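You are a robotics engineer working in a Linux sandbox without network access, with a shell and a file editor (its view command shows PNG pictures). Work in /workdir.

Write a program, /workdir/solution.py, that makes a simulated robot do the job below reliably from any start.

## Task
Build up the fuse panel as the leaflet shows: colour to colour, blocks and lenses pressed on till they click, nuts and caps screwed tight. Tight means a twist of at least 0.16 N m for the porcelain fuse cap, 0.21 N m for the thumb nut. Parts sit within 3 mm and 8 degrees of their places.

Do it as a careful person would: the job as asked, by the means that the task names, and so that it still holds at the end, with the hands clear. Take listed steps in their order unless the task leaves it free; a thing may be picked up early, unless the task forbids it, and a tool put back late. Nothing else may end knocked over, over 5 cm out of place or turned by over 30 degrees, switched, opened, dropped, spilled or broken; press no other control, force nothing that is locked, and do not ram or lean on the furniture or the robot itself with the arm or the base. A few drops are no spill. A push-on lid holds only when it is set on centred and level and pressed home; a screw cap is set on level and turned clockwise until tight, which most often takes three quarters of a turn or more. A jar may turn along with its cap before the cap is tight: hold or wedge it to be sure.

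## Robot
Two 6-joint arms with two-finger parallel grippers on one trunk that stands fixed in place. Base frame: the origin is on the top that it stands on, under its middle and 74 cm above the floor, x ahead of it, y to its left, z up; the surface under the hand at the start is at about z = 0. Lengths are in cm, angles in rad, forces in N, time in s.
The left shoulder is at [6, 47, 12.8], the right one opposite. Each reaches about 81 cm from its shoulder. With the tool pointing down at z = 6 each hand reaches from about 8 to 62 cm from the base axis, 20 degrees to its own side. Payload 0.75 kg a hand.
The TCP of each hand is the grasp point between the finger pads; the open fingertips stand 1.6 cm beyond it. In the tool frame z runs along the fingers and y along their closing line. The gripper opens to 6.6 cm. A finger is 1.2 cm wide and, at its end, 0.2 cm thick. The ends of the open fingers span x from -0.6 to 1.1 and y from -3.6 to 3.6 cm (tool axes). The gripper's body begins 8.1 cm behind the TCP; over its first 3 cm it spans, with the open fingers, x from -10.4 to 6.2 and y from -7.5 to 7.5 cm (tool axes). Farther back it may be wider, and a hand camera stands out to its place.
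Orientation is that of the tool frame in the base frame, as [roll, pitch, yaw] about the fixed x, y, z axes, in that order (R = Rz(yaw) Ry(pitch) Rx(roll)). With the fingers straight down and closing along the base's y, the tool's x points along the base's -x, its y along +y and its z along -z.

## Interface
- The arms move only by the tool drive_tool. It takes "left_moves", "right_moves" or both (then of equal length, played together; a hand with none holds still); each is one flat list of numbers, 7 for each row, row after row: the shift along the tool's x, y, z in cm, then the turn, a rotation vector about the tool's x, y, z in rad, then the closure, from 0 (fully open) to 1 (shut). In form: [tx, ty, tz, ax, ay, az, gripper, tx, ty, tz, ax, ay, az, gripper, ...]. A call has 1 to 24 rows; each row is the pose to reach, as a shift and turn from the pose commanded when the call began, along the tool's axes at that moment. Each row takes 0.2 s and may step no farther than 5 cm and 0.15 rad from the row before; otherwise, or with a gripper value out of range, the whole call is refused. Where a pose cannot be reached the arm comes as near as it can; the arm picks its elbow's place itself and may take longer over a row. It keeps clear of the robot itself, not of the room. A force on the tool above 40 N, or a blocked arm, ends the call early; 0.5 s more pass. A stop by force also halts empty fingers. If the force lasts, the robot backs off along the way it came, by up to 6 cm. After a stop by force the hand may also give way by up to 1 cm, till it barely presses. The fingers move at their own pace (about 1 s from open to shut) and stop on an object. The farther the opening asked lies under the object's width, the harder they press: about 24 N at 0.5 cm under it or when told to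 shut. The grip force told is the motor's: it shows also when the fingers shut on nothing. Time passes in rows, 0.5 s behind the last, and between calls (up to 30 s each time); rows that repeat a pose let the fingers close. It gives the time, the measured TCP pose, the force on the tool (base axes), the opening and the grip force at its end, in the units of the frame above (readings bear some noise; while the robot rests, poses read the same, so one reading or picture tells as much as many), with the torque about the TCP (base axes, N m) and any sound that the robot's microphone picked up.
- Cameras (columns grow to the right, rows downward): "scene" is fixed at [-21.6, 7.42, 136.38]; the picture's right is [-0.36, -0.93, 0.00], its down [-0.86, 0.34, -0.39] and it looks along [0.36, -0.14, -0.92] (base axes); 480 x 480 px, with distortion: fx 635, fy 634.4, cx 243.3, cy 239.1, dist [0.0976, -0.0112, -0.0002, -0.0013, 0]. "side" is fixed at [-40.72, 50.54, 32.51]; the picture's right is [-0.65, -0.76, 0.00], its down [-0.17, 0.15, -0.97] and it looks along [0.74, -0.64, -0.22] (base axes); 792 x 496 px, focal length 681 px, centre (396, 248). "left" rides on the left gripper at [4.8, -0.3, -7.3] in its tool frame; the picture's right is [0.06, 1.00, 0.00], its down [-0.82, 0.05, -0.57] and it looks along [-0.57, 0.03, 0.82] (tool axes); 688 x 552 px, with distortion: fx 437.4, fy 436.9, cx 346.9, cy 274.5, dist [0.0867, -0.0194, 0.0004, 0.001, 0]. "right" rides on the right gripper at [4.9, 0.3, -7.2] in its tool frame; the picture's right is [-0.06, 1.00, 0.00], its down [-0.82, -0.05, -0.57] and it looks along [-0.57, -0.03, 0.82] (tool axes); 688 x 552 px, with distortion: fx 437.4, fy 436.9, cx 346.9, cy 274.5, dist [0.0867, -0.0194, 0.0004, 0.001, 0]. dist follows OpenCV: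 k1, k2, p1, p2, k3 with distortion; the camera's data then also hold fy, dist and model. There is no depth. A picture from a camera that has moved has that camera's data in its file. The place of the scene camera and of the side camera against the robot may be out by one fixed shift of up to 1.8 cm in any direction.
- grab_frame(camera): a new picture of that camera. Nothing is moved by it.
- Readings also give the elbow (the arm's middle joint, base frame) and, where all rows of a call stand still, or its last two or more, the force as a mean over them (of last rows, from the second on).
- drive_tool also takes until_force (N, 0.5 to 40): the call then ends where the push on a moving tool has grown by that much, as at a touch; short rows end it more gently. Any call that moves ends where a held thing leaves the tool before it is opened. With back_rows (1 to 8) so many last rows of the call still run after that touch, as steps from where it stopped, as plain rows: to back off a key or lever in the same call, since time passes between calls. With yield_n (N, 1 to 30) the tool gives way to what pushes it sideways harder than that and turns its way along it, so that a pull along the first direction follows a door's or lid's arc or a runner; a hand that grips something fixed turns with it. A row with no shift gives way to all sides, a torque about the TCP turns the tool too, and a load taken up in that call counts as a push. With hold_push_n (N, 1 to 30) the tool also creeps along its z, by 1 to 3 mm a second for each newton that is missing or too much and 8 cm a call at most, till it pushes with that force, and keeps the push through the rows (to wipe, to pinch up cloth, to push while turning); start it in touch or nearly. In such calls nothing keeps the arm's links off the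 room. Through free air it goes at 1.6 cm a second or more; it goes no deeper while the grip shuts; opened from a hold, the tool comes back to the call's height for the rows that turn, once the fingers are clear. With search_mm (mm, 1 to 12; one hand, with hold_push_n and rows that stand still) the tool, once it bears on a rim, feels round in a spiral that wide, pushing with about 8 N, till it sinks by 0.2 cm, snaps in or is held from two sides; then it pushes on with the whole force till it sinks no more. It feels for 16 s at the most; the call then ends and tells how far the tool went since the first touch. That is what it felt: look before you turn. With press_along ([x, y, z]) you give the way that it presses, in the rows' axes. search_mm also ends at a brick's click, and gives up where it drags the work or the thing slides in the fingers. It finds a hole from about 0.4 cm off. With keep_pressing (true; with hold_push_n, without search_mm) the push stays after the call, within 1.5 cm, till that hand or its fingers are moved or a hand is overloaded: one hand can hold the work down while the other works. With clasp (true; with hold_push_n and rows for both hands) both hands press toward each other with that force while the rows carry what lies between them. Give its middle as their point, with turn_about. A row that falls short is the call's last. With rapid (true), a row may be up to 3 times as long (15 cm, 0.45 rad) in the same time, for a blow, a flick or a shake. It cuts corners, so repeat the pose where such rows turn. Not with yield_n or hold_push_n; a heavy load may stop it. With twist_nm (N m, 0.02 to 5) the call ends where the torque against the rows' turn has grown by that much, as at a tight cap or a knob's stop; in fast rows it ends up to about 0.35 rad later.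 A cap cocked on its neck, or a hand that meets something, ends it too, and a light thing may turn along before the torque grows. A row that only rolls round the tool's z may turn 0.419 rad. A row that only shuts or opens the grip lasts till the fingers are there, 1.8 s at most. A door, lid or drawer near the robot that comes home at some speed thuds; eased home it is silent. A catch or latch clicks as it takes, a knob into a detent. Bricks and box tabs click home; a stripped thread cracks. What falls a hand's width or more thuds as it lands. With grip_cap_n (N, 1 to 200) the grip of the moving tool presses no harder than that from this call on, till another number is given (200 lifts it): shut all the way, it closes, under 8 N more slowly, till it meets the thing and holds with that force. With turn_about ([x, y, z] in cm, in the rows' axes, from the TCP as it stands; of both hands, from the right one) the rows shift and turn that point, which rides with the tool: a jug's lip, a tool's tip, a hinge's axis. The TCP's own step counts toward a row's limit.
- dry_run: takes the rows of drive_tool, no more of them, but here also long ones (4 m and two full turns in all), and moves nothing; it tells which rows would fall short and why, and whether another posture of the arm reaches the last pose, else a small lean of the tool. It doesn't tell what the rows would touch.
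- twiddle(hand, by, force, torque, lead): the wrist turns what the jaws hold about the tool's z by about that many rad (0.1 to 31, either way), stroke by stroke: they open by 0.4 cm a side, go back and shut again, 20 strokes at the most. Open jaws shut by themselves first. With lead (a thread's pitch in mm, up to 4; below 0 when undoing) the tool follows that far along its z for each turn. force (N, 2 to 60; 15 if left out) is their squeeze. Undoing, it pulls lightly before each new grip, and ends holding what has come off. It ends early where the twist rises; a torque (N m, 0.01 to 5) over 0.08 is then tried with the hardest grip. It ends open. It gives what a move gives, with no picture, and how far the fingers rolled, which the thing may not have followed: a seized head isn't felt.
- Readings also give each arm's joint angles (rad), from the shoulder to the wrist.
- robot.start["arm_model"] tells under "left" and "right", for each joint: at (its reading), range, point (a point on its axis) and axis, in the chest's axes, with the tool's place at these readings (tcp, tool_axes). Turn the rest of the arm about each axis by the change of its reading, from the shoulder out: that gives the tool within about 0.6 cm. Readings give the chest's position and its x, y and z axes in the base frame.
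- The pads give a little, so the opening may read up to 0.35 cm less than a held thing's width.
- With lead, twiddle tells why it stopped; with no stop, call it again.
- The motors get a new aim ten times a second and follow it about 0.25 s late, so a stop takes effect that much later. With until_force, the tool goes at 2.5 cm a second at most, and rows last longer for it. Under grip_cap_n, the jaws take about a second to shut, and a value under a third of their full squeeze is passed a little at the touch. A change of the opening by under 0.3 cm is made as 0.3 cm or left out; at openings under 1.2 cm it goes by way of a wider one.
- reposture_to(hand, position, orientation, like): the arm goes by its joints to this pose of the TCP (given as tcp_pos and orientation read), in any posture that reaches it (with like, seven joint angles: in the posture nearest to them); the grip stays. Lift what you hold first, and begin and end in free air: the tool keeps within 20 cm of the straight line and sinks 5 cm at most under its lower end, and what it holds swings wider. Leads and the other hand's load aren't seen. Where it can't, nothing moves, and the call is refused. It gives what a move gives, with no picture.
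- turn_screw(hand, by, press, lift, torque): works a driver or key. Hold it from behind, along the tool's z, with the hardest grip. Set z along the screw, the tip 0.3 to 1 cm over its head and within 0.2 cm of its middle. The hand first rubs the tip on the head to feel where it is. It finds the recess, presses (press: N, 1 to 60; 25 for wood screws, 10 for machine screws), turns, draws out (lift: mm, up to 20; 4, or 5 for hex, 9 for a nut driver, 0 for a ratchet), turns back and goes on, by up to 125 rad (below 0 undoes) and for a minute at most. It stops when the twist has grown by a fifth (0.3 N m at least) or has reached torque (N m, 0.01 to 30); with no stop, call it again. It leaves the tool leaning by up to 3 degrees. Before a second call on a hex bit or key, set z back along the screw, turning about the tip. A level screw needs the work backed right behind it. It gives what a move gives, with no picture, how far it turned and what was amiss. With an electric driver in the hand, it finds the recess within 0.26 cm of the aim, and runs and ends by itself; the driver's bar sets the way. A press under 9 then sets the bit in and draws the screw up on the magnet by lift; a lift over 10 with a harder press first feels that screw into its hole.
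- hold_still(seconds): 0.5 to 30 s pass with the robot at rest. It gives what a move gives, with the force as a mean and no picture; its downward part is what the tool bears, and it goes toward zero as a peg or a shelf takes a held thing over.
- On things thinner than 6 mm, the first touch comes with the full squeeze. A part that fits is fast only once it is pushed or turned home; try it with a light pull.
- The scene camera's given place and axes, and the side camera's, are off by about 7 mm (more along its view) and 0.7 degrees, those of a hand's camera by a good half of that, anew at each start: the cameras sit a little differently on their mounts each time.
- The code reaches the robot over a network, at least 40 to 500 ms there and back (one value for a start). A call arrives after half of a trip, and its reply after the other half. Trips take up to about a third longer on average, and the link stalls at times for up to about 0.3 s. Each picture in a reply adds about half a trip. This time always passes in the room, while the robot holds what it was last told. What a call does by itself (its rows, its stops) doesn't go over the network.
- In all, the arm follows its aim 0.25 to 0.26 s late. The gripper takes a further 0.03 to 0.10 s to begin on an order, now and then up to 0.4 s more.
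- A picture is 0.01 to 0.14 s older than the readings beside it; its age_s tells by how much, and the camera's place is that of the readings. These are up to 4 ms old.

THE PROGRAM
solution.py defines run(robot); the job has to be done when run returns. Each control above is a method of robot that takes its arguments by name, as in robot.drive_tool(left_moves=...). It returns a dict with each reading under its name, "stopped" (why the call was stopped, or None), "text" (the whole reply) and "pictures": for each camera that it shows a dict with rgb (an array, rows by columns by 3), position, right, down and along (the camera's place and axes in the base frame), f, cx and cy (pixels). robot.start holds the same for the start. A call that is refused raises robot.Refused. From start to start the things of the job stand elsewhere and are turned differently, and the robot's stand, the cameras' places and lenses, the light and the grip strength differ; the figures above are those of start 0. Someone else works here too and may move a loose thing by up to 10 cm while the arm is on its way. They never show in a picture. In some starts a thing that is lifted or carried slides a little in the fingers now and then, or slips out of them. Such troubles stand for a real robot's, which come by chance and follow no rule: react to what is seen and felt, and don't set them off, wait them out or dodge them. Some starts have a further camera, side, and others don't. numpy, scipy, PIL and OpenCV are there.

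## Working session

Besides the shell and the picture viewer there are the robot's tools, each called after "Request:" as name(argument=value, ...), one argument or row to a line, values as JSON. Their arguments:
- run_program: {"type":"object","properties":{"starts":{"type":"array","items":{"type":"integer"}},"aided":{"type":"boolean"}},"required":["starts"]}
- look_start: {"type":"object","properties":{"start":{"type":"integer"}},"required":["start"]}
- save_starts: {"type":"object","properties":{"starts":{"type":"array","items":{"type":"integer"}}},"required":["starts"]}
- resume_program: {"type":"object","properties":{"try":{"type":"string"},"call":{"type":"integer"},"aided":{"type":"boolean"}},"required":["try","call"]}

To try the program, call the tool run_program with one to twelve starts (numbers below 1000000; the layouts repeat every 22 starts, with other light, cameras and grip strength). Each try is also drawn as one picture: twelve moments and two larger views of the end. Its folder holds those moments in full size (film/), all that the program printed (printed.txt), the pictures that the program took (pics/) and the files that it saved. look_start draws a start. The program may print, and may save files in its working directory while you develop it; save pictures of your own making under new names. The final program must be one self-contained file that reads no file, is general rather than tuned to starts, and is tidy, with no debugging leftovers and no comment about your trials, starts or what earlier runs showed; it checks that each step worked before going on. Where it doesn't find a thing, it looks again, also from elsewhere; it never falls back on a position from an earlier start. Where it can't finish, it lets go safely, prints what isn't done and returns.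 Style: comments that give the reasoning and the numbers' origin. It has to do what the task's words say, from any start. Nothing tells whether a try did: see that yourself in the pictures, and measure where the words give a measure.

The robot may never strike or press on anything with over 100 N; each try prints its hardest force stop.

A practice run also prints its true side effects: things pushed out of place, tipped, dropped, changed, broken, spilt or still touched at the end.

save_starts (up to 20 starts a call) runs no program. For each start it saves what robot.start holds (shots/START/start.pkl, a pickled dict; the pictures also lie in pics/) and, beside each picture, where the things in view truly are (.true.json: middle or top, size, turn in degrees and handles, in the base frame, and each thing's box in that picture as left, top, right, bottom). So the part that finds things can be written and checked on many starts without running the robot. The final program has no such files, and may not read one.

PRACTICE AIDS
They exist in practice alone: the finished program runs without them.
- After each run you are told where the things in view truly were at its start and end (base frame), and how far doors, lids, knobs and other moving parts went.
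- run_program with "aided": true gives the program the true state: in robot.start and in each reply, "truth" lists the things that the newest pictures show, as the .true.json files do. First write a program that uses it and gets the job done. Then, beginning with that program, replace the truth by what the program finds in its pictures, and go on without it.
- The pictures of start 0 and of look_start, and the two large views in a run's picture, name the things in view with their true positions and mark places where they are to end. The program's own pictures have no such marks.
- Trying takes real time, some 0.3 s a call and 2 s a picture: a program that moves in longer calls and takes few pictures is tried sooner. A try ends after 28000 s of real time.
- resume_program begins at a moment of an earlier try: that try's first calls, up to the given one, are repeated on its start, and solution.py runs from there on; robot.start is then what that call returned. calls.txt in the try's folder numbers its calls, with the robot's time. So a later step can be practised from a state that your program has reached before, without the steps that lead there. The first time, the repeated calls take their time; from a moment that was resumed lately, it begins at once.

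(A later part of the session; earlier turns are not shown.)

```bash
cd /workdir; cat src/s3_vision.py src/s4_arm.py
```

```text
# ------------------------------------------------------------------ vision
# Things are located by drawing their model into the picture and moving it
# until its outlines lie on colour edges.

# Typical colours, once a picture is balanced so that the table reads as listed.
COLOURS = dict(table=(150, 150, 112), board=(86, 61, 46), white=(200, 185, 154),
               brass=(160, 115, 45), red=(170, 48, 38), green=(68, 130, 62), blue=(58, 82, 135),
               orange=(215, 100, 12), black=(30, 24, 19), bulb=(182, 167, 131),
               steel=(140, 126, 100), grey=(155, 145, 128), glare=(245, 240, 195), any=(0, 0, 0))
# Upright walls get about half the light of the faces on top.
COLOURS.update({'dark ' + name: tuple(.55 * np.array(COLOURS[name]))
                for name in ('red', 'green', 'blue', 'brass', 'grey')})
COLOURS['dark white'] = (160, 147, 120)
COLOUR_INDEX = {name: i for i, name in enumerate(COLOURS)}
ANY, GLARE = COLOUR_INDEX['any'], COLOUR_INDEX['glare']


def hues(rgb):
    """Greenness and warmth: colour ratios that do not change with the brightness."""
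    r, g, b = np.moveaxis(np.log(rgb + np.float32(4)), -1, 0)
    return g - (r + b) / 2, (r - b) / 2


def white_balance(views):
    """Gains that give the table, the one pale green surface in these views, its listed colour."""
    rgb = np.concatenate([view.rgb[::6, ::6][~view.hidden[::6, ::6]] for view in views])
    green, warm = hues(rgb)
    table = (green > .07) & (green < .2) & (abs(warm - .11) < .17) & (rgb[:, 1] > 50)
    return (COLOURS['table'] / np.median(rgb[table], axis=0)).astype(np.float32)


def classify(rgb):
    """Name each pixel of a balanced picture by the index of a colour."""
    green, warm = hues(rgb)         # both are 0.14 for the table
    red = warm - green              # log of R / G
    bright = rgb[..., 1]
    rules = (('black', rgb.max(-1) < 38),
             ('blue', warm < -.08),
             ('green', (red < -.14) & (green > .22)),
             ('orange', (red > .55) & (green > .03) & (warm > .75)),
             ('red', (red > .55) & (green < -.13)),
             ('brass', (warm > .36) & (green > .17)),
             ('glare', (bright > 225) & (warm > .17)),
             ('table', (abs(green - .15) < .055) & (abs(warm - .14) < .13)),
             ('white', (abs(green - .04) < .06) & (abs(warm - .11) < .17) & (bright > 70)))
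    return np.select([rule for _, rule in rules], [COLOUR_INDEX[name] for name, _ in rules],
                     ANY).astype(np.uint8)


def tint(rgb):
    """Two hue coordinates and a brightness, scaled so that 1 is a clear difference."""
    total = rgb.sum(-1, keepdims=True) + 30
    return np.concatenate([(rgb[..., :1] - rgb[..., 1:2]) / total * 10,
                           (rgb[..., 2:] - rgb[..., 1:2]) / total * 10, np.log(total) * 1.2], -1)


TINTS = tint(np.array(list(COLOURS.values()), np.float32))


@lru_cache(maxsize=2)
def straightening(size, f, fy, cx, cy, distortion):
    lens = np.array([[f, 0, cx], [0, fy, cy], [0, 0, 1]])
    ideal = np.array([[f, 0, cx], [0, f, cy], [0, 0, 1]])
    return cv2.initUndistortRectifyMap(lens, np.array(distortion), None, ideal, size, cv2.CV_32FC1)


def camera_pose(picture):
    return pose(np.array([picture[k] for k in ('right', 'down', 'along')]).T, picture['position'])


class View:
    """A hand camera's picture, freed of distortion, with the arm's readings at the time."""

    def __init__(self, arm, picture):
        self.arm, self.joints, self.width = arm, arm.joints, arm.width
        self.read = camera_pose(picture) @ inv(arm.given_mount)
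        self.f, self.centre = picture['f'], np.array([picture['cx'], picture['cy']])
        self.size = picture['rgb'].shape[1::-1]
        maps = straightening(self.size, self.f, picture.get('fy', self.f), *self.centre,
                             tuple(picture.get('dist', np.zeros(5))))
        rgb = cv2.remap(picture['rgb'], *maps, cv2.INTER_CUBIC, borderMode=cv2.BORDER_REPLICATE)
        self.rgb = cv2.GaussianBlur(rgb, (0, 0), .7)
        self.rim = (np.minimum(*maps) < 1) | (maps[0] > self.size[0] - 2) | (maps[1] > self.size[1] - 2)
        self.refresh()

    def refresh(self):
        """Work out the camera's place and what the fingers hide from the arm's calibration."""
        self.tool = self.arm.corrected(self.read, self.joints)
        self.camera = self.tool @ self.arm.mount
        self.gain, self.known_classes = self.arm.gain, None
        hidden = self.rim.astype(np.uint8)
        for hull in finger_screens(self.width):
            uv = self.pixels(apply(inv(self.arm.mount), hull))
            cv2.fillConvexPoly(hidden, cv2.convexHull(np.round(uv).astype(np.int32)), 1)
        margin = 7 if self.arm.calibrated else 41
        self.hidden = cv2.dilate(hidden, np.ones((margin, margin), np.uint8)) > 0

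    @property
    def classes(self):
        if self.known_classes is None:
            self.known_classes = classify(self.rgb * self.gain)
        return self.known_classes

    def shows(self, *colours):
        return np.isin(self.classes, [COLOUR_INDEX[name] for name in colours]) & ~self.hidden

    def window(self, point, radius):
        """The part of the view round a point in the room, which is quicker to work on."""
        seen = apply(inv(self.camera), point)
        half = radius * self.f * norm(seen) / max(seen[2], 1) ** 2 + 12
        uv = self.pixels(seen)
        u0, v0 = np.clip(uv - half, 0, np.array(self.size) - 12).astype(int)
        u1, v1 = np.clip(uv + half, [u0 + 12, v0 + 12], self.size).astype(int)
        part = copy(self)
        part.centre, part.size = self.centre - [u0, v0], (u1 - u0, v1 - v0)
        part.rgb, part.rim, part.hidden, part.known_classes = (
            None if picture is None else picture[v0:v1, u0:u1]
            for picture in (self.rgb, self.rim, self.hidden, self.known_classes))
        return part

    def pixels(self, in_camera):
        return in_camera[..., :2] / np.maximum(in_camera[..., 2:], .5) * self.f + self.centre

    def project(self, points):
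        return self.pixels(apply(inv(self.camera), points))

    def inside(self, uv, margin=0):
        return ((uv >= margin) & (uv <= np.array(self.size) - 1 - margin)).all(-1)

    def sees(self, points):
        uv = self.project(np.atleast_2d(points))
        ok = self.inside(uv)
        u, v = np.round(uv[ok]).astype(int).T
        ok[ok] = ~self.hidden[v, u]
        return ok

    def ground(self, uv, z):
        """Where the rays through the pixels uv meet the height z."""
        uv = np.asarray(uv, float)
        rays = np.concatenate([(uv - self.centre) / self.f, np.ones_like(uv[..., :1])], -1)
        rays = rays @ self.camera[:3, :3].T
        eye = self.camera[:3, 3]
        return eye + rays * (z - eye[2]) / np.minimum(rays[..., 2:], -1e-3)

    def sample(self, uv):
        uv = uv.astype(np.float32)
        return self.gain * cv2.remap(self.rgb, uv[..., 0], uv[..., 1], cv2.INTER_LINEAR,
                                     borderMode=cv2.BORDER_REPLICATE)


def paint(view, model, to_camera):
    """Draw the shapes back to front: the picture of their indices, and their silhouettes."""
    eye = inv(to_camera)[:3, 3]

    def nearness(i):
        points = model[i].points
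        low, high = points.min(0), points.max(0)
        return (model[i].layer, -round(norm((low + high)[:2] / 2 - eye[:2]), 2),
                -max(low[2] - eye[2], eye[2] - high[2], 0), i)

    labels = np.full(view.size[::-1], -1, np.int16)
    silhouettes = []
    for i in sorted(range(len(model)), key=nearness):
        shape = model[i]
        if shape.facing is not None and (eye - shape.points[0]) @ shape.facing <= 0:
            continue
        points = apply(to_camera, shape.points)
        uv = view.pixels(points)
        if points[:, 2].min() < 1 or (uv.max(0) < 0).any() or (uv.min(0) > view.size).any():
            continue
        hull = cv2.convexHull(uv.astype(np.float32), returnPoints=False)[:, 0]
        cv2.fillConvexPoly(labels, np.round(uv[hull] * 16).astype(np.int32), i, shift=4)
        hull = np.r_[hull, hull[0]]
        silhouettes.append((i, shape.points[hull], uv[hull], points[hull, 2]))
    return labels, silhouettes


# Sample points on a model's visible outlines, with the colours expected on both sides.
Outline = namedtuple('Outline', 'points uv normals inner outer glossy')


def outline(view, model, to_camera, behind='table', spacing=6., hidden=None):
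    labels, silhouettes = paint(view, model, to_camera)
    if not silhouettes:
        return None
    rank = np.full(len(model) + 1, -1)
    points, normals, shape = [], [], []
    for order, (i, corners, uv, depth) in enumerate(silhouettes):
        rank[i] = order
        edges = np.diff(uv, axis=0)
        lengths = np.hypot(*edges.T) + 1e-9
        ends = np.r_[0, np.cumsum(lengths)]
        along = np.arange(spacing / 2, ends[-1], spacing)
        k = np.searchsorted(ends, along) - 1
        part = (along - ends[k]) / lengths[k]
        part = (part * depth[k] / (part * depth[k] + (1 - part) * depth[k + 1]))[:, None]
        points.append(corners[k] * (1 - part) + corners[k + 1] * part)
        normals.append(edges[k, ::-1] * [1, -1] / lengths[k, None])
        shape.append(np.full(len(k), i))
    points, normals, shape = map(np.concatenate, (points, normals, shape))
    uv = view.pixels(apply(to_camera, points))
    ok = view.inside(uv, 4) & (points[:, 2] > np.array([s.foot for s in model])[shape])
    points, normals, shape, uv = points[ok], normals[ok], shape[ok], uv[ok]

    def beside(picture, distance):
        u, v = np.round(uv + distance * normals).astype(int).T
        return picture[v, u]

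    colour = np.array([COLOUR_INDEX[s.colour] for s in model] + [COLOUR_INDEX[behind]])
    beyond = beside(labels, 2.5)
    inner, outer = colour[shape], colour[beyond]
    ok = (beside(labels, -2) == shape) & (rank[beyond] < rank[shape])
    ok &= (inner != outer) & (inner != ANY) & ~beside(view.hidden if hidden is None else hidden, 0)
    if ok.sum() < 10:
        return None
    glossy = np.array([s.glossy for s in model] + [False])[[shape, beyond],]
    return Outline(points[ok], uv[ok], normals[ok], inner[ok], outer[ok], glossy[:, ok])


def edge_scores(view, line, reach):
    """For each sample, how well each place along its normal looks like the expected edge."""
    steps = np.arange(-reach - 3, reach + 4)
    places = line.uv[:, None] + steps[:, None] * line.normals[:, None]
    aside = 1.2 * line.normals[:, None, ::-1] * [1, -1]
    profile = (view.sample(places + aside) + view.sample(places - aside)) / 2
    tints = tint(profile)
    inner, outer = (tints[:, :-6] + tints[:, 1:-5]) / 2, (tints[:, 6:] + tints[:, 5:-1]) / 2
    slope = norm(profile[:, 2:] - profile[:, :-2], axis=2)
    before, here, after = slope[:, 1:-3], slope[:, 2:-2], slope[:, 3:-1]
    summit = np.clip((before - after) / (2 * np.minimum(before - 2 * here + after, -1e-3)), -.5, .5)
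    unknown = (line.outer == ANY)[:, None]

    def likeness(inner_colour, outer_colour):
        want_inner, want_outer = TINTS[inner_colour][:, None], TINTS[outer_colour][:, None]
        miss_inner = ((inner - want_inner) ** 2).sum(2)
        miss_outer = np.where(unknown, .5, ((outer - want_outer) ** 2).sum(2))
        change = np.where(unknown[..., None], outer - inner, want_outer - want_inner)
        contrast = ((outer - inner) * change).sum(2) / ((change ** 2).sum(2) + 1e-2)
        return np.clip(2 * contrast, 0, 1) / (1 + miss_inner / 1.5) / (1 + miss_outer / 1.5)

    score = likeness(line.inner, line.outer)
    if line.glossy.any():
        glaring = np.where(line.glossy, GLARE, [line.inner, line.outer])
        score = np.maximum(score, .6 * likeness(*glaring))
    return score * here / (here + 8) * ((here >= before) & (here > after)), steps[3:-3] + summit


def sensitivity(view, camera, T, line):
    """Each sample's place along its normal (px), and its change per step of the pose T."""
    levers = line.points @ T[:3, :3].T
    seen = apply(inv(camera), levers + T[:3, 3])
    depth = seen[:, 2:]
    pull = np.c_[line.normals, -(line.normals * seen[:, :2]).sum(1, keepdims=True) / depth]
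    pull = (pull * view.f / depth) @ camera[:3, :3].T
    return (view.pixels(seen) * line.normals).sum(1), np.c_[pull, np.cross(levers, pull)]


# quality: the share of the outline that lies on a fitting edge, 0.75 to 0.9 at best.
# information: the inverse covariance of the pose that the edges alone give.
Fit = namedtuple('Fit', 'pose quality count information')


def fit(view, model, guess, spread, reaches=(24, 10, 4), camera=None, start=None, **drawing):
    """Fit a model's pose to the picture, drawn toward the guess as its spread says."""
    camera = view.camera if camera is None else camera
    prior = np.diag(1 / np.square(spread))
    T = guess if start is None else start
    for reach in reaches:
        line = outline(view, model, inv(camera) @ T, **drawing)
        if line is None:
            return Fit(T, 0., 0, np.zeros((6, 6)))
        score, offset = edge_scores(view, line, reach)
        best = np.argsort(-score, 1)[:, :3]
        score = np.take_along_axis(score, best, 1)
        edges = (line.uv * line.normals).sum(1)[:, None] + np.take_along_axis(offset, best, 1)
        # Each sample weighs its three best edges; the tolerance narrows as the model settles.
        for tolerance in np.geomspace(reach / 2, max(reach / 10, .7), 7):
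            places, J = sensitivity(view, camera, T, line)
            miss = edges - places[:, None]
            weights = score * np.exp(-miss ** 2 / (2 * tolerance ** 2))
            weights /= weights.sum(1, keepdims=True) + .08
            information = J.T @ (J * weights.sum(1, keepdims=True)) / (2 * tolerance) ** 2
            gradient = J.T @ (weights * miss).sum(1) / (2 * tolerance) ** 2
            T = nudged(T, np.linalg.solve(information + prior,
                                          gradient + prior @ difference(guess, T)))
    return Fit(T, weights.sum(1).mean(), len(weights), information)


def scan(view, model, guess, span, camera=None, **drawing):
    """The best pose on a grid of +-span (three of its six are not 0), as a start for fit."""
    camera = view.camera if camera is None else camera
    line = outline(view, model, inv(camera) @ guess, spacing=10, **drawing)
    if line is None:
        return guess
    J = sensitivity(view, camera, guess, line)[1].astype(np.float32)
    counts = np.minimum(span * np.sqrt((J ** 2).mean(0)) / 2, 14).astype(int)
    ticks = [np.linspace(-s, s, 2 * n + 1) if n else [0] for s, n in zip(span, counts)]
    steps = np.stack(np.meshgrid(*ticks), -1).reshape(-1, 6).astype(np.float32)
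    reach = 80
    score = edge_scores(view, line, reach)[0].astype(np.float32)
    score = cv2.blur(cv2.dilate(score, np.ones((1, 5), np.uint8)), (5, 1))
    score[:, [0, -1]] = 0
    total = sum(row[np.clip(steps @ pull + reach + .5, 0, 2 * reach).astype(int)]
                for row, pull in zip(score, J))
    return nudged(guess, steps[total.argmax()])


PLAIN = ('white', 'brass', 'red', 'green', 'blue', 'orange')


def agreement(view, model, T):
    """How well the model's coloured areas match the picture (0 to 1), and the share in sight."""
    labels = paint(view, model, inv(view.camera) @ T)[0]
    names = [s.colour.removeprefix('dark ') for s in model]
    wanted = np.array([COLOUR_INDEX[n] if n in PLAIN else ANY for n in names] + [ANY])
    # Walls mirror the table at a glancing view, so they count for less.
    weight = np.array([(.3 if s.colour != n else 1.) * (n in PLAIN) for s, n in zip(model, names)]
                      + [0.], np.float32)[labels]
    body, seen = labels >= 0, ~view.hidden
    if not (body & seen).any():
        return 0., 0.
    classes = view.classes
    hits = np.where(classes == wanted[labels], 1., .6 * (classes == GLARE))
    distance = cv2.distanceTransform((~body).astype(np.uint8), cv2.DIST_L2, 3)
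    near = (distance > 1.5) & (distance < .7 * view.f / norm(T[:3, 3] - view.camera[:3, 3]))
    spill = np.isin(classes[near & seen], wanted[wanted != ANY]).sum()
    points = np.concatenate([s.points for s in model])[::5]
    return ((hits * weight)[seen].sum() / (weight[seen].sum() + spill + 1),
            view.sees(apply(T, points)).mean())


# -------------------------------------------------------------------- arms

# Friction holds each joint until the command leads it by about this much (rad).
DEAD_BAND = np.array([.0055, .008, .009, .0022, .0022, .007])
FULL_WIDTH = 6.6
SHOULDERS = {'left': np.array([6., 47., 12.8]), 'right': np.array([6., -47., 12.8])}


def read_pose(reply, hand):
    roll, pitch, yaw = reply[hand + '_orientation']
    return pose(rot_z(yaw) @ rot_y(pitch) @ rot_x(roll), reply[hand + '_tcp_pos'])


class Arm:
    """One arm, addressed by true poses: it allows for the readings' errors and for friction."""

    def __init__(self, robot, hand):
        self.robot, self.hand = robot, hand
        self.shoulder = SHOULDERS[hand]
        self.signs = np.array([-1, 1, 1, -1, 1, -1]) if hand == 'left' else np.ones(6)
        self.take(robot.start)
        self.given_mount = inv(self.read) @ camera_pose(robot.start['pictures'][hand])
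        self.mount = self.given_mount
        self.offset, self.flex = np.zeros(6), np.zeros(6)
        self.gain = np.ones(3, np.float32)
        self.fingers, self.sightings, self.calibrated = None, [], False
        self.play = np.zeros(6)         # how far the command leads each joint
        self.opening = FULL_WIDTH       # the opening last asked for

    def take(self, reply):
        self.reply = reply
        self.read = read_pose(reply, self.hand)
        self.joints = np.delete(reply[self.hand + '_joint angles'], 2) * self.signs
        self.width = reply[self.hand + '_width']

    def error(self, q):
        """By how much the true joint angles exceed the readings."""
        return self.offset + self.flex * weight_torque(self.shoulder, q)

    def corrected(self, read, joints):
        return (read @ inv(forward(self.shoulder, joints))
                @ forward(self.shoulder, joints + self.error(joints)))

    @property
    def tool(self):
        return self.corrected(self.read, self.joints)

    @property
    def posture(self):
        q = inverse(self.shoulder, self.tool)
        return self.joints + self.error(self.joints) if q is None else q

    def solve(self, T):
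        """The true joint angles for a tool pose, or None if it is out of range."""
        q = inverse(self.shoulder, T)
        if q is None:
            return None
        reading = q - self.offset
        return q if (reading > JOINT_LOW).all() and (reading < JOINT_HIGH).all() else None

    def look(self):
        picture = self.robot.grab_frame(camera=self.hand)['pictures'][self.hand]
        return View(self, picture)

    def rows(self, start, commands):
        """Rows for drive_tool through the commanded joint angles."""
        origin = inv(forward(self.shoulder, start))
        rows = []
        for q in commands:
            step = origin @ forward(self.shoulder, q)
            rows += [*step[:3, 3], *rotvec(step[:3, :3]), 1 - self.opening / FULL_WIDTH]
        return {self.hand + '_moves': [float(number) for number in rows]}

    def strides(self, path):
        """Each step of a joint path in rows: a row may go 5 cm and turn 0.15 rad."""
        poses = [forward(self.shoulder, q) for q in path]
        steps = np.array([difference(b, a) for a, b in zip(poses, poses[1:])])
        return np.maximum(norm(steps[:, :3], axis=1) / 4.8, norm(steps[:, 3:], axis=1) / .144)

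    def follow(self, path, speed=.85, **options):
        """Go through true joint angles at a share of the top speed, easing in and out."""
        here, play = self.posture, self.play
        path = np.array([here, *path])
        distance = np.r_[0, np.cumsum(self.strides(path) + 1e-6)]
        count = int(distance[-1] / speed + min(1.5, 4 * distance[-1])) + 1
        ramp = np.minimum(np.minimum(np.arange(count) + 1, np.arange(count, 0, -1) * .8), 2)
        marks = np.cumsum(ramp) / ramp.sum() * distance[-1]
        stations = np.array([np.interp(marks, distance, joint) for joint in path.T]).T
        commands = [here - self.error(here) + play]
        turning_point = here
        for q in stations:
            # The command leads each joint by its dead band, the way it has to go.
            moving = abs(q - turning_point) > .0006
            play = np.where(moving, DEAD_BAND * np.sign(q - turning_point), play)
            turning_point = np.where(moving, q, turning_point)
            command = q - self.error(q) + play
            pieces = int(self.strides([commands[-1], command])[0]) + 1
            commands += list(np.linspace(commands[-1], command, pieces + 1)[1:])
        # At most 20 rows a call keep its whole turn under half a revolution.
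        for first in range(0, len(commands) - 1, 20):
            rows = self.rows(commands[first], commands[first + 1:first + 21])
            self.take(self.robot.drive_tool(**rows, **options))
            if self.reply['stopped']:
                break
        # After a short move, what a joint fell short by still lies in its play.
        small = abs(path - here).max(0) < .03
        self.play = np.clip(play + small * (path[-1] - self.posture), -DEAD_BAND, DEAD_BAND)
        return self.reply

    def line(self, start, end):
        """Joint angles along the straight line between two poses, or None if out of range."""
        step = difference(end, start)
        count = int(max(norm(step[:3]), 15 * norm(step[3:]))) + 1
        path = [self.solve(nudged(start, step * (i + 1) / count)) for i in range(count)]
        return None if any(q is None for q in path) else path

    def slide(self, T, speed=.5, **options):
        path = self.line(self.tool, T)
        if path is None:
            raise Trouble(f'the {self.hand} arm cannot reach that far')
        return self.follow(path, speed, **options)

    def settle(self, T, point=np.zeros(3), tolerance=.03, tries=5):
        """Bring a point that rides on the tool to where the tool pose T puts it.

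        The big joints stick and slip by a millimetre or so; the last of the
        sideways error is taken out with the wrist, which tilts the tool by 0.3
        degrees for each millimetre.
        """
        for _ in range(tries):
            tool = self.tool
            miss = np.r_[apply(T, point) - apply(tool, point), difference(T, tool)[3:]]
            if norm(miss[:3]) > .25 or norm(miss[3:]) > .03:
                self.slide(T)
            elif norm(miss[:2]) > tolerance or abs(miss[5]) > tolerance / 5:
                q = self.posture
                J = jacobian(self.shoulder, q, apply(tool, point))[[0, 1, 5], 3:]
                self.follow([q + np.r_[0, 0, 0, np.linalg.solve(J, miss[[0, 1, 5]])]])
            else:
                break

    def set_opening(self, opening, **options):
        self.opening = float(np.clip(opening, 0, FULL_WIDTH))
        rows = self.rows(self.joints, [self.joints])
        self.take(self.robot.drive_tool(**rows, **options))

    def find_fingers(self, views):
        """Where the open fingers truly are, in the tool's frame that the given mount implies."""
        view = copy(views[0])
        view.rgb = np.mean([v.rgb for v in views], axis=0).astype(np.uint8)     # blurs all else
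        model = finger_shapes(view.width)
        drawing = dict(camera=self.given_mount, behind='any', hidden=view.rim)
        start = np.eye(4)
        for span in (1.1, .6):
            start = scan(view, model, start, span * np.array([1, 1, 1, 0, 0, 0]), **drawing)
        return fit(view, model, np.eye(4), [.5] * 3 + [.006] * 3, (10, 6, 4, 3), start=start,
                   spacing=4, **drawing)

    def note_panel(self, view, found):
        """Keep a sighting of the panel for the calibration."""
        # The arm's own scatter, 0.3 mm and 0.1 degrees at the hand, as it shows at the panel.
        lever = np.eye(6)
        lever[:3, 3:] = np.cross(np.eye(3), found.pose[:3, 3] - view.tool[:3, 3]).T
        scatter = lever @ np.diag(np.square([.03] * 3 + [.002] * 3)) @ lever.T
        self.sightings.append((view.read, view.joints, view.camera, found.pose,
                               whitening(found.information, scatter)))

    def misses(self, x, panel):
        """Adopt the calibration x; how far the fingers and the panel then are from their pictures.

        x holds the joints' offsets, their flex per N m and the mount's error,
        in units of their usual spread.
        """
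        self.offset = x[:6] * [.02, .02, .02, .05, .05, .05]
        self.flex = [0, 0, .0008, -.0055, -.006, 0] + x[6:12] * [0, .0005, .001, .002, .002, 0]
        self.mount = nudged(self.given_mount, x[12:] * [.4, .4, .4, .01, .01, .01])
        weight = whitening(self.fingers.information, np.diag(np.square([.015] * 3 + [.002] * 3)))
        rows = [weight @ difference(self.given_mount @ inv(self.mount), self.fingers.pose)]
        for read, joints, assumed, seen, weight in self.sightings:
            camera = self.corrected(read, joints) @ self.mount
            rows.append(weight @ difference(assumed @ inv(camera) @ panel, seen))
        return np.concatenate(rows)


def whitening(information, scatter):
    covariance = np.linalg.inv(information + 1e-3 * np.eye(6)) + scatter
    return np.linalg.cholesky(np.linalg.inv(covariance)).T


def calibrate(arms, guess):
    """Calibrate the arms so that all their sightings show one panel, flat on the table."""
    def panel(x):
        return nudged(guess, x[:6] * [3, 3, .02, .001, .001, .2])

    def misses(x):
        own = x[6:].reshape(-1, 18)
        return np.concatenate([x] + [arm.misses(y, panel(x)) for arm, y in zip(arms, own)])

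    x = least_squares(misses, np.zeros(6 + 18 * len(arms)), loss='soft_l1', f_scale=2,
                      max_nfev=15).x
    misses(x)
    for arm in arms:
        arm.calibrated = True
    return panel(x)
```

```bash
cd /workdir; cat src/s5_parts.py src/s6_scene.py
```

```text
# ------------------------------------------------------------------- parts

# width: between the fingers when it is built in. waist: height of the middle
# of its coloured area, where it is also held when it is only moved.
Kind = namedtuple('Kind', 'width height waist')
KINDS = {'block': Kind(1.47, 2.04, 1.02), 'ring': Kind(2.5, 1.78, 1.),
         'cartridge': Kind(2.1, 4.8, 3.2), 'nut': Kind(2.92, 1.5, .85),
         'lens': Kind(2.06, 2.08, 1.), 'cap': Kind(4.14, 5.8, 3.6), 'cover': Kind(.8, RIB_TOP, 0.)}
# Which parts a patch of each colour may belong to. Caps come first, since
# their brass collars would pass for nuts.
SEEDS = {'white': ('cap',), 'red': ('ring', 'cartridge'), 'green': ('ring', 'cartridge', 'block'),
         'blue': ('ring', 'cartridge', 'block'), 'orange': ('lens',), 'brass': ('nut',)}
ON_TABLE = (1., 1., .03, .004, .004, .3)        # spread of a pose that rests on the table
ROUGHLY = (3., 3., 3., .1, .1, .1)              # the same, seen by an arm not yet calibrated


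@dataclass(eq=False)
class Part:
    kind: str
    colour: str
    pose: np.ndarray
    score: float = 0.       # how well it matched its best picture: 0.8 and more when sure
    distance: float = 30.   # from where that was taken
    screws: float = 0.      # a block's: evidence that its screws are where its pose says

    def __str__(self):
        return f'{self.colour} {self.kind}'

    @property
    def model(self):
        return part_model(self.kind, self.colour)

    @property
    def points(self):
        return apply(self.pose, np.concatenate([shape.points for shape in self.model]))

    @property
    def waist(self):
        return apply(self.pose, [0, 0, KINDS[self.kind].waist])

    @property
    def footprint(self):
        return cv2.convexHull(self.points[:, :2].astype(np.float32))

    @property
    def upright(self):
        return self.pose[2, 2] > .9

    @property
    def trust(self):
        """Ranks rival readings of one thing.

        From afar a squat part may seem to lie on its side, and a cap explains
        more of a picture than the nut that its collar resembles.
        """
        unlikely = not self.upright and self.kind in ('ring', 'nut', 'lens')
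        return self.score - self.distance * (.01 + .004 * unlikely) + .15 * (self.kind == 'cap')

    def resting(self, R, x, y):
        """This part turned to R and lying on the table, with its waist above (x, y)."""
        part = replace(self, pose=pose(R))
        part.pose[:3, 3] = [x, y, 0] - np.r_[part.waist[:2], part.points[:, 2].min()]
        return part


def rests(kind):
    """The ways that a part can lie on a table, as lists of rotations 30 degrees apart."""
    def headings(R, count):
        return [rot_z(k * np.pi / 6) @ R for k in range(count)]

    if kind == 'block':     # which face bears the screws is settled afterwards
        return [headings(np.eye(3), 6), headings(rot_y(np.pi / 2), 12),
                headings(rot_x(np.pi / 2), 12)]
    ways = [[np.eye(3)], headings(rot_y(np.pi / 2), 12)]
    return ways + [[rot_x(np.pi)]] if kind in ('cap', 'lens') else ways


def screw_evidence(view, block):
    """Above 0 if the view shows that the block's screws are where its pose says, else below."""
    evidence = 0.
    for side in (1, -1):
        spots = apply(block.pose, [[0, y, 1.02 + side * 1.05] for y in (-1.45, -.48, .48, 1.45)])
        sight = view.camera[:3, 3] - spots.mean(0)
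        facing = side * block.pose[:3, 2] @ sight / norm(sight)
        uv = view.project(spots[view.sees(spots)])
        if facing < .2 or len(uv) < 2:
            continue
        around = np.mgrid[-2:3, -2:3].reshape(2, -1).T * 20 / norm(sight)
        green, warm = hues(view.sample(uv[:, None] + around))
        brass = ((warm - green > .05) & (warm > .2)).any(1).mean()
        evidence += side * (2 * brass - 1) * min(facing * 60 / norm(sight), 2)
    return evidence


def with_screws(block, evidence):
    """The block, turned over if that is what the evidence says."""
    over = shift(z=KINDS['block'].height) @ pose(rot_y(np.pi)) if evidence < 0 else np.eye(4)
    return replace(block, pose=block.pose @ over, screws=abs(evidence))


def measure(view, part, reaches=(10, 4)):
    """The part with its pose on the table refined and scored in this view."""
    window = view.window(part.waist, KINDS[part.kind].height / 2 + 2.6)
    found = fit(window, part.model, part.pose, ON_TABLE, reaches, spacing=4)
    part = replace(part, pose=found.pose, distance=norm(part.waist - view.camera[:3, 3]))
    if part.kind == 'block':
        part = with_screws(part, screw_evidence(window, part))
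    match, in_sight = agreement(window, part.model, part.pose)
    return replace(part, score=np.sqrt(match * min(found.quality / .7, 1)) * min(in_sight + .3, 1))


def lined_up(view, part, middle):
    """The part shifted so that one of its own patches of colour lies round the pixel middle."""
    labels = paint(view, part.model, inv(view.camera) @ part.pose)[0]
    coloured = np.array([shape.colour.endswith(part.colour) for shape in part.model] + [False])
    stats, middles = cv2.connectedComponentsWithStats(coloured[labels].astype(np.uint8))[2:]
    height = part.waist[2]
    return [replace(part, pose=shift(*view.ground(middle, height) - view.ground(own, height))
                    @ part.pose)
            for own, area in zip(middles[1:], stats[1:, cv2.CC_STAT_AREA]) if area > 12]


def identify(view, colour, middle):
    """The part and pose that best explain the patch of colour round the pixel middle."""
    def match(part):
        return agreement(view, part.model, part.pose)[0]

    place = view.ground(middle, 1.5)
    view = view.window(place, 6)
    middle = view.project(place)
    options = []
    for kind in SEEDS[colour]:
        for way in rests(kind):
            tries = [Part(kind, colour, np.eye(4)).resting(R, 0, 0) for R in way]
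            under = view.ground(middle, tries[0].waist[2])
            best = max((replace(part, pose=shift(*under[:2]) @ part.pose) for part in tries),
                       key=match)
            options.append(max([best] + lined_up(view, best, middle), key=match))
    options = sorted(((match(part), part) for part in options), key=lambda entry: -entry[0])
    measured = [measure(view, part, (16, 8, 4)) for share, part in options[:3]
                if share > max(.25, .7 * options[0][0])]
    return max(measured, key=lambda part: part.trust, default=None)


def patches(view, colour, smallest=.4, largest=40.):
    """The patches of a colour whose area (cm2) is in range: their middle pixels, largest first."""
    mask = view.shows(*((colour, 'glare') if colour == 'brass' else (colour,))).astype(np.uint8)
    mask = cv2.morphologyEx(mask, cv2.MORPH_OPEN, np.ones((3, 3), np.uint8))
    count, labels, stats, middles = cv2.connectedComponentsWithStats(mask)
    found = []
    for i in 1 + np.argsort(-stats[1:, cv2.CC_STAT_AREA]):
        scale = norm(view.ground(middles[i], 1.5) - view.camera[:3, 3]) / view.f
        if smallest < stats[i, cv2.CC_STAT_AREA] * scale ** 2 < largest and scale * view.f < 62:
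            found.append(middles[i])
    return found


def on_open_table(view, middle):
    """Whether the table shows round this pixel, as it does not round a printed or fixed thing."""
    circle = lathe([(2.6, 0), (3.4, 0)], *view.ground(middle, 1.)[:2], sides=16)
    u, v = np.round(view.project(circle[view.sees(circle)])).astype(int).T
    return len(u) > 8 and (view.classes[v, u] == COLOUR_INDEX['table']).mean() > .4


def silhouette(view, points):
    """The pixels that the hull of these points covers."""
    mask = np.zeros(view.size[::-1], np.uint8)
    seen = apply(inv(view.camera), points)
    if seen[:, 2].max() > 1:
        hull = cv2.convexHull(np.round(view.pixels(seen)).astype(np.int32))
        cv2.fillConvexPoly(mask, hull, 1)
    return mask > 0


def vanished(view, part):
    """Whether the view shows bare table where the part was."""
    if view.sees(part.points[::5]).mean() < .5 or norm(part.waist - view.camera[:3, 3]) > 45:
        return False
    window = view.window(part.waist, 15 if part.kind == 'cover' else 5)
    place = silhouette(window, part.points) & ~window.hidden
    return place.sum() > 50 and window.shows('table')[place].mean() > .8


def find_plate(view, model, height, spread):
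    """Fit the panel or the cover, starting from any two of its three coloured marks."""
    marks = {colour: [view.ground(middle, height) for middle in patches(view, colour, .5, 12)]
             for colour in SOCKETS}
    guesses = []
    for first, second in combinations(SOCKETS, 2):
        a, b = np.array([[*SOCKETS[colour], height] for colour in (first, second)])
        for p, q in product(marks[first], marks[second]):
            if abs(norm(q - p) / norm(b - a) - 1) < .2:
                R = rot_z(np.arctan2(*(q - p)[1::-1]) - np.arctan2(*(b - a)[1::-1]))
                guess = pose(R, (p + q) / 2 - R @ (a + b) / 2)
                if all(norm(difference(guess, other) * [1, 1, 1, 9, 9, 9]) > 1.5
                       for other in guesses):
                    guesses.append(guess)
    span = np.array([1.5, 1.5, 0, 0, 0, .12])
    fits = [fit(view, model, guess, spread, start=scan(view, model, guess, span))
            for guess in guesses]
    return max((found for found in fits if found.quality > .6 and found.count > 100),
               key=lambda found: found.quality * found.count, default=None)


# ------------------------------------------------------------------- scene
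# What stands on the table is kept as a list of known things, and as a map of
# the places where the table was seen and where something else was.

CELL, CORNER, GRID = .25, np.array([-20., -75.]), (380, 560)
GRID_X, GRID_Y = np.mgrid[:GRID[0], :GRID[1]].astype(np.float32) * CELL + CORNER[:, None, None]
CLUTTER = 7.        # assumed height of anything unknown that is not the leaflet


def cells(points):
    index = np.clip((points[..., :2] - CORNER) / CELL + .5, 0, np.array(GRID) - 1).astype(int)
    return index[..., 0], index[..., 1]


def round_kernel(radius):
    return cv2.getStructuringElement(cv2.MORPH_ELLIPSE, (2 * round(radius / CELL) + 1,) * 2)


def morph(mask, operation, radius):
    return cv2.morphologyEx(mask.astype(np.uint8), operation, round_kernel(radius)) > 0


def robot_hulls():
    """The trunk's foot, its mast, which leans backward, and the arms' bases and shoulders."""
    hulls = [lathe([(5., 6.)]), lathe([(3.4, 11.)])]
    hulls += [lathe([(2.3, 15 + 2.2 * back)], -back) for back in range(0, 20, 2)]
    for x, y, _ in SHOULDERS.values():
        hulls += [lathe([(radius, top)], x, y) for radius, top in ((10, 2), (7.5, 8.5), (5, 16))]
    return hulls


class Scene:
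    def __init__(self):
        self.panel = None
        self.built = []         # parts in place, with poses in the panel's frame
        self.loose = []
        # How many views showed each cell as table, as a known thing, as paper, as anything else.
        self.votes = np.zeros((4, *GRID), np.int16)

    def hulls(self, without=None):
        """The convex pieces of all known things, as points in the base frame."""
        things = [(part.model, part.pose) for part in self.loose if part is not without]
        things += [] if self.panel is None else [(panel_model(self.built), self.panel)]
        return [apply(T, shape.points) for model, T in things for shape in model]

    def covered(self, view, least_score):
        """The pixels that the panel and the well-matched parts account for."""
        mask = np.zeros(view.size[::-1], bool)
        for part in self.loose:
            if part.score > least_score or part.kind == 'cover':
                mask |= silhouette(view, part.points)
        if self.panel is not None:
            points = np.concatenate([shape.points for shape in panel_model(self.built)])
            mask |= silhouette(view, apply(self.panel, points))
        return mask

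    def add(self, part):
        """Take a part into the list, unless a better reading of the same thing is there."""
        rivals = [other for other in self.loose
                  if cv2.intersectConvexConvex(part.footprint, other.footprint)[0] > .2]
        if any(rival.kind == 'cover' for rival in rivals):
            return
        best = max([part] + rivals, key=lambda rival: rival.trust)
        if best.kind == 'block':
            best = with_screws(best, sum(rival.screws * (rival.pose[:3, 2] @ best.pose[:3, 2])
                                         for rival in [part] + rivals))
        self.loose = [other for other in self.loose if other not in rivals] + [best]

    def look_for_cover(self, view):
        found = find_plate(view, part_model('cover', 'grey'), PLATE, ON_TABLE)
        if found is not None:
            cover = Part('cover', 'grey', found.pose, found.quality,
                         norm(found.pose[:3, 3] - view.camera[:3, 3]))
            covers = [part for part in self.loose if part.kind == 'cover']
            self.loose = [part for part in self.loose if part not in covers]
            self.loose.append(max([cover] + covers, key=lambda part: part.trust))

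    def look_for_parts(self, view):
        self.loose = [part for part in self.loose if not vanished(view, part)]
        for colour in SEEDS:
            # A block is read again and again, since few views show its screws.
            covered = self.covered(view, .75)
            for block in self.loose:
                if block.kind == 'block' and block.screws < 2:
                    covered &= ~silhouette(view, block.points)
            for middle in patches(view, colour, 3. if colour == 'white' else .4):
                if not covered[int(middle[1]), int(middle[0])] and on_open_table(view, middle):
                    part = identify(view, colour, middle)
                    if part is not None and part.score > .55:
                        self.add(part)

    def chart(self, view):
        """Enter what the view shows on the table into the map."""
        known = cv2.dilate(self.covered(view, .6).astype(np.uint8), np.ones((15, 15), np.uint8))
        table = cv2.erode(view.shows('table').astype(np.uint8), np.ones((3, 3), np.uint8))
        kinds = np.select([view.hidden, table > 0, known > 0, view.shows('white')], [0, 1, 2, 3], 4)
        seen = apply(inv(view.camera), np.stack([GRID_X, GRID_Y, 0 * GRID_X], -1))
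        uv = view.pixels(seen).astype(np.float32)
        kinds = cv2.remap(kinds.astype(np.uint8), uv[..., 0], uv[..., 1], cv2.INTER_NEAREST)
        kinds[(seen[..., 2] < 5) | (norm(seen, axis=2) > 62)] = 0
        self.votes += kinds == np.arange(1, 5)[:, None, None]

    def observe(self, view):
        self.look_for_parts(view)
        self.chart(view)

    def unknown_heights(self):
        table, known, paper, other = self.votes
        unseen = self.votes.sum(0) == 0
        free = morph(table > 0, cv2.MORPH_OPEN, .5) | (known > paper + other)
        doubt = morph(~free, cv2.MORPH_OPEN, .5)
        # The leaflet stands at the far side, 26 cm high, and leans back by about 20 degrees.
        leaflet = doubt & (GRID_X > 42) & ((paper > other) | unseen & (GRID_X > 45))
        leaflet = morph(morph(leaflet, cv2.MORPH_CLOSE, 3), cv2.MORPH_OPEN, 2.5) & doubt
        slope = np.minimum(np.cumsum(leaflet, axis=0) * CELL * 3, 27)
        return np.maximum(slope, CLUTTER * doubt).astype(np.float32)

    def known_heights(self, without=None):
        heights = np.zeros(GRID, np.float32)
        for points in sorted(self.hulls(without) + robot_hulls(), key=lambda p: p[:, 2].max()):
            corners = np.round((points[:, 1::-1] - CORNER[::-1]) / CELL * 16).astype(np.int32)
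            cv2.fillConvexPoly(heights, cv2.convexHull(corners), points[:, 2].max(), shift=4)
        return heights
```

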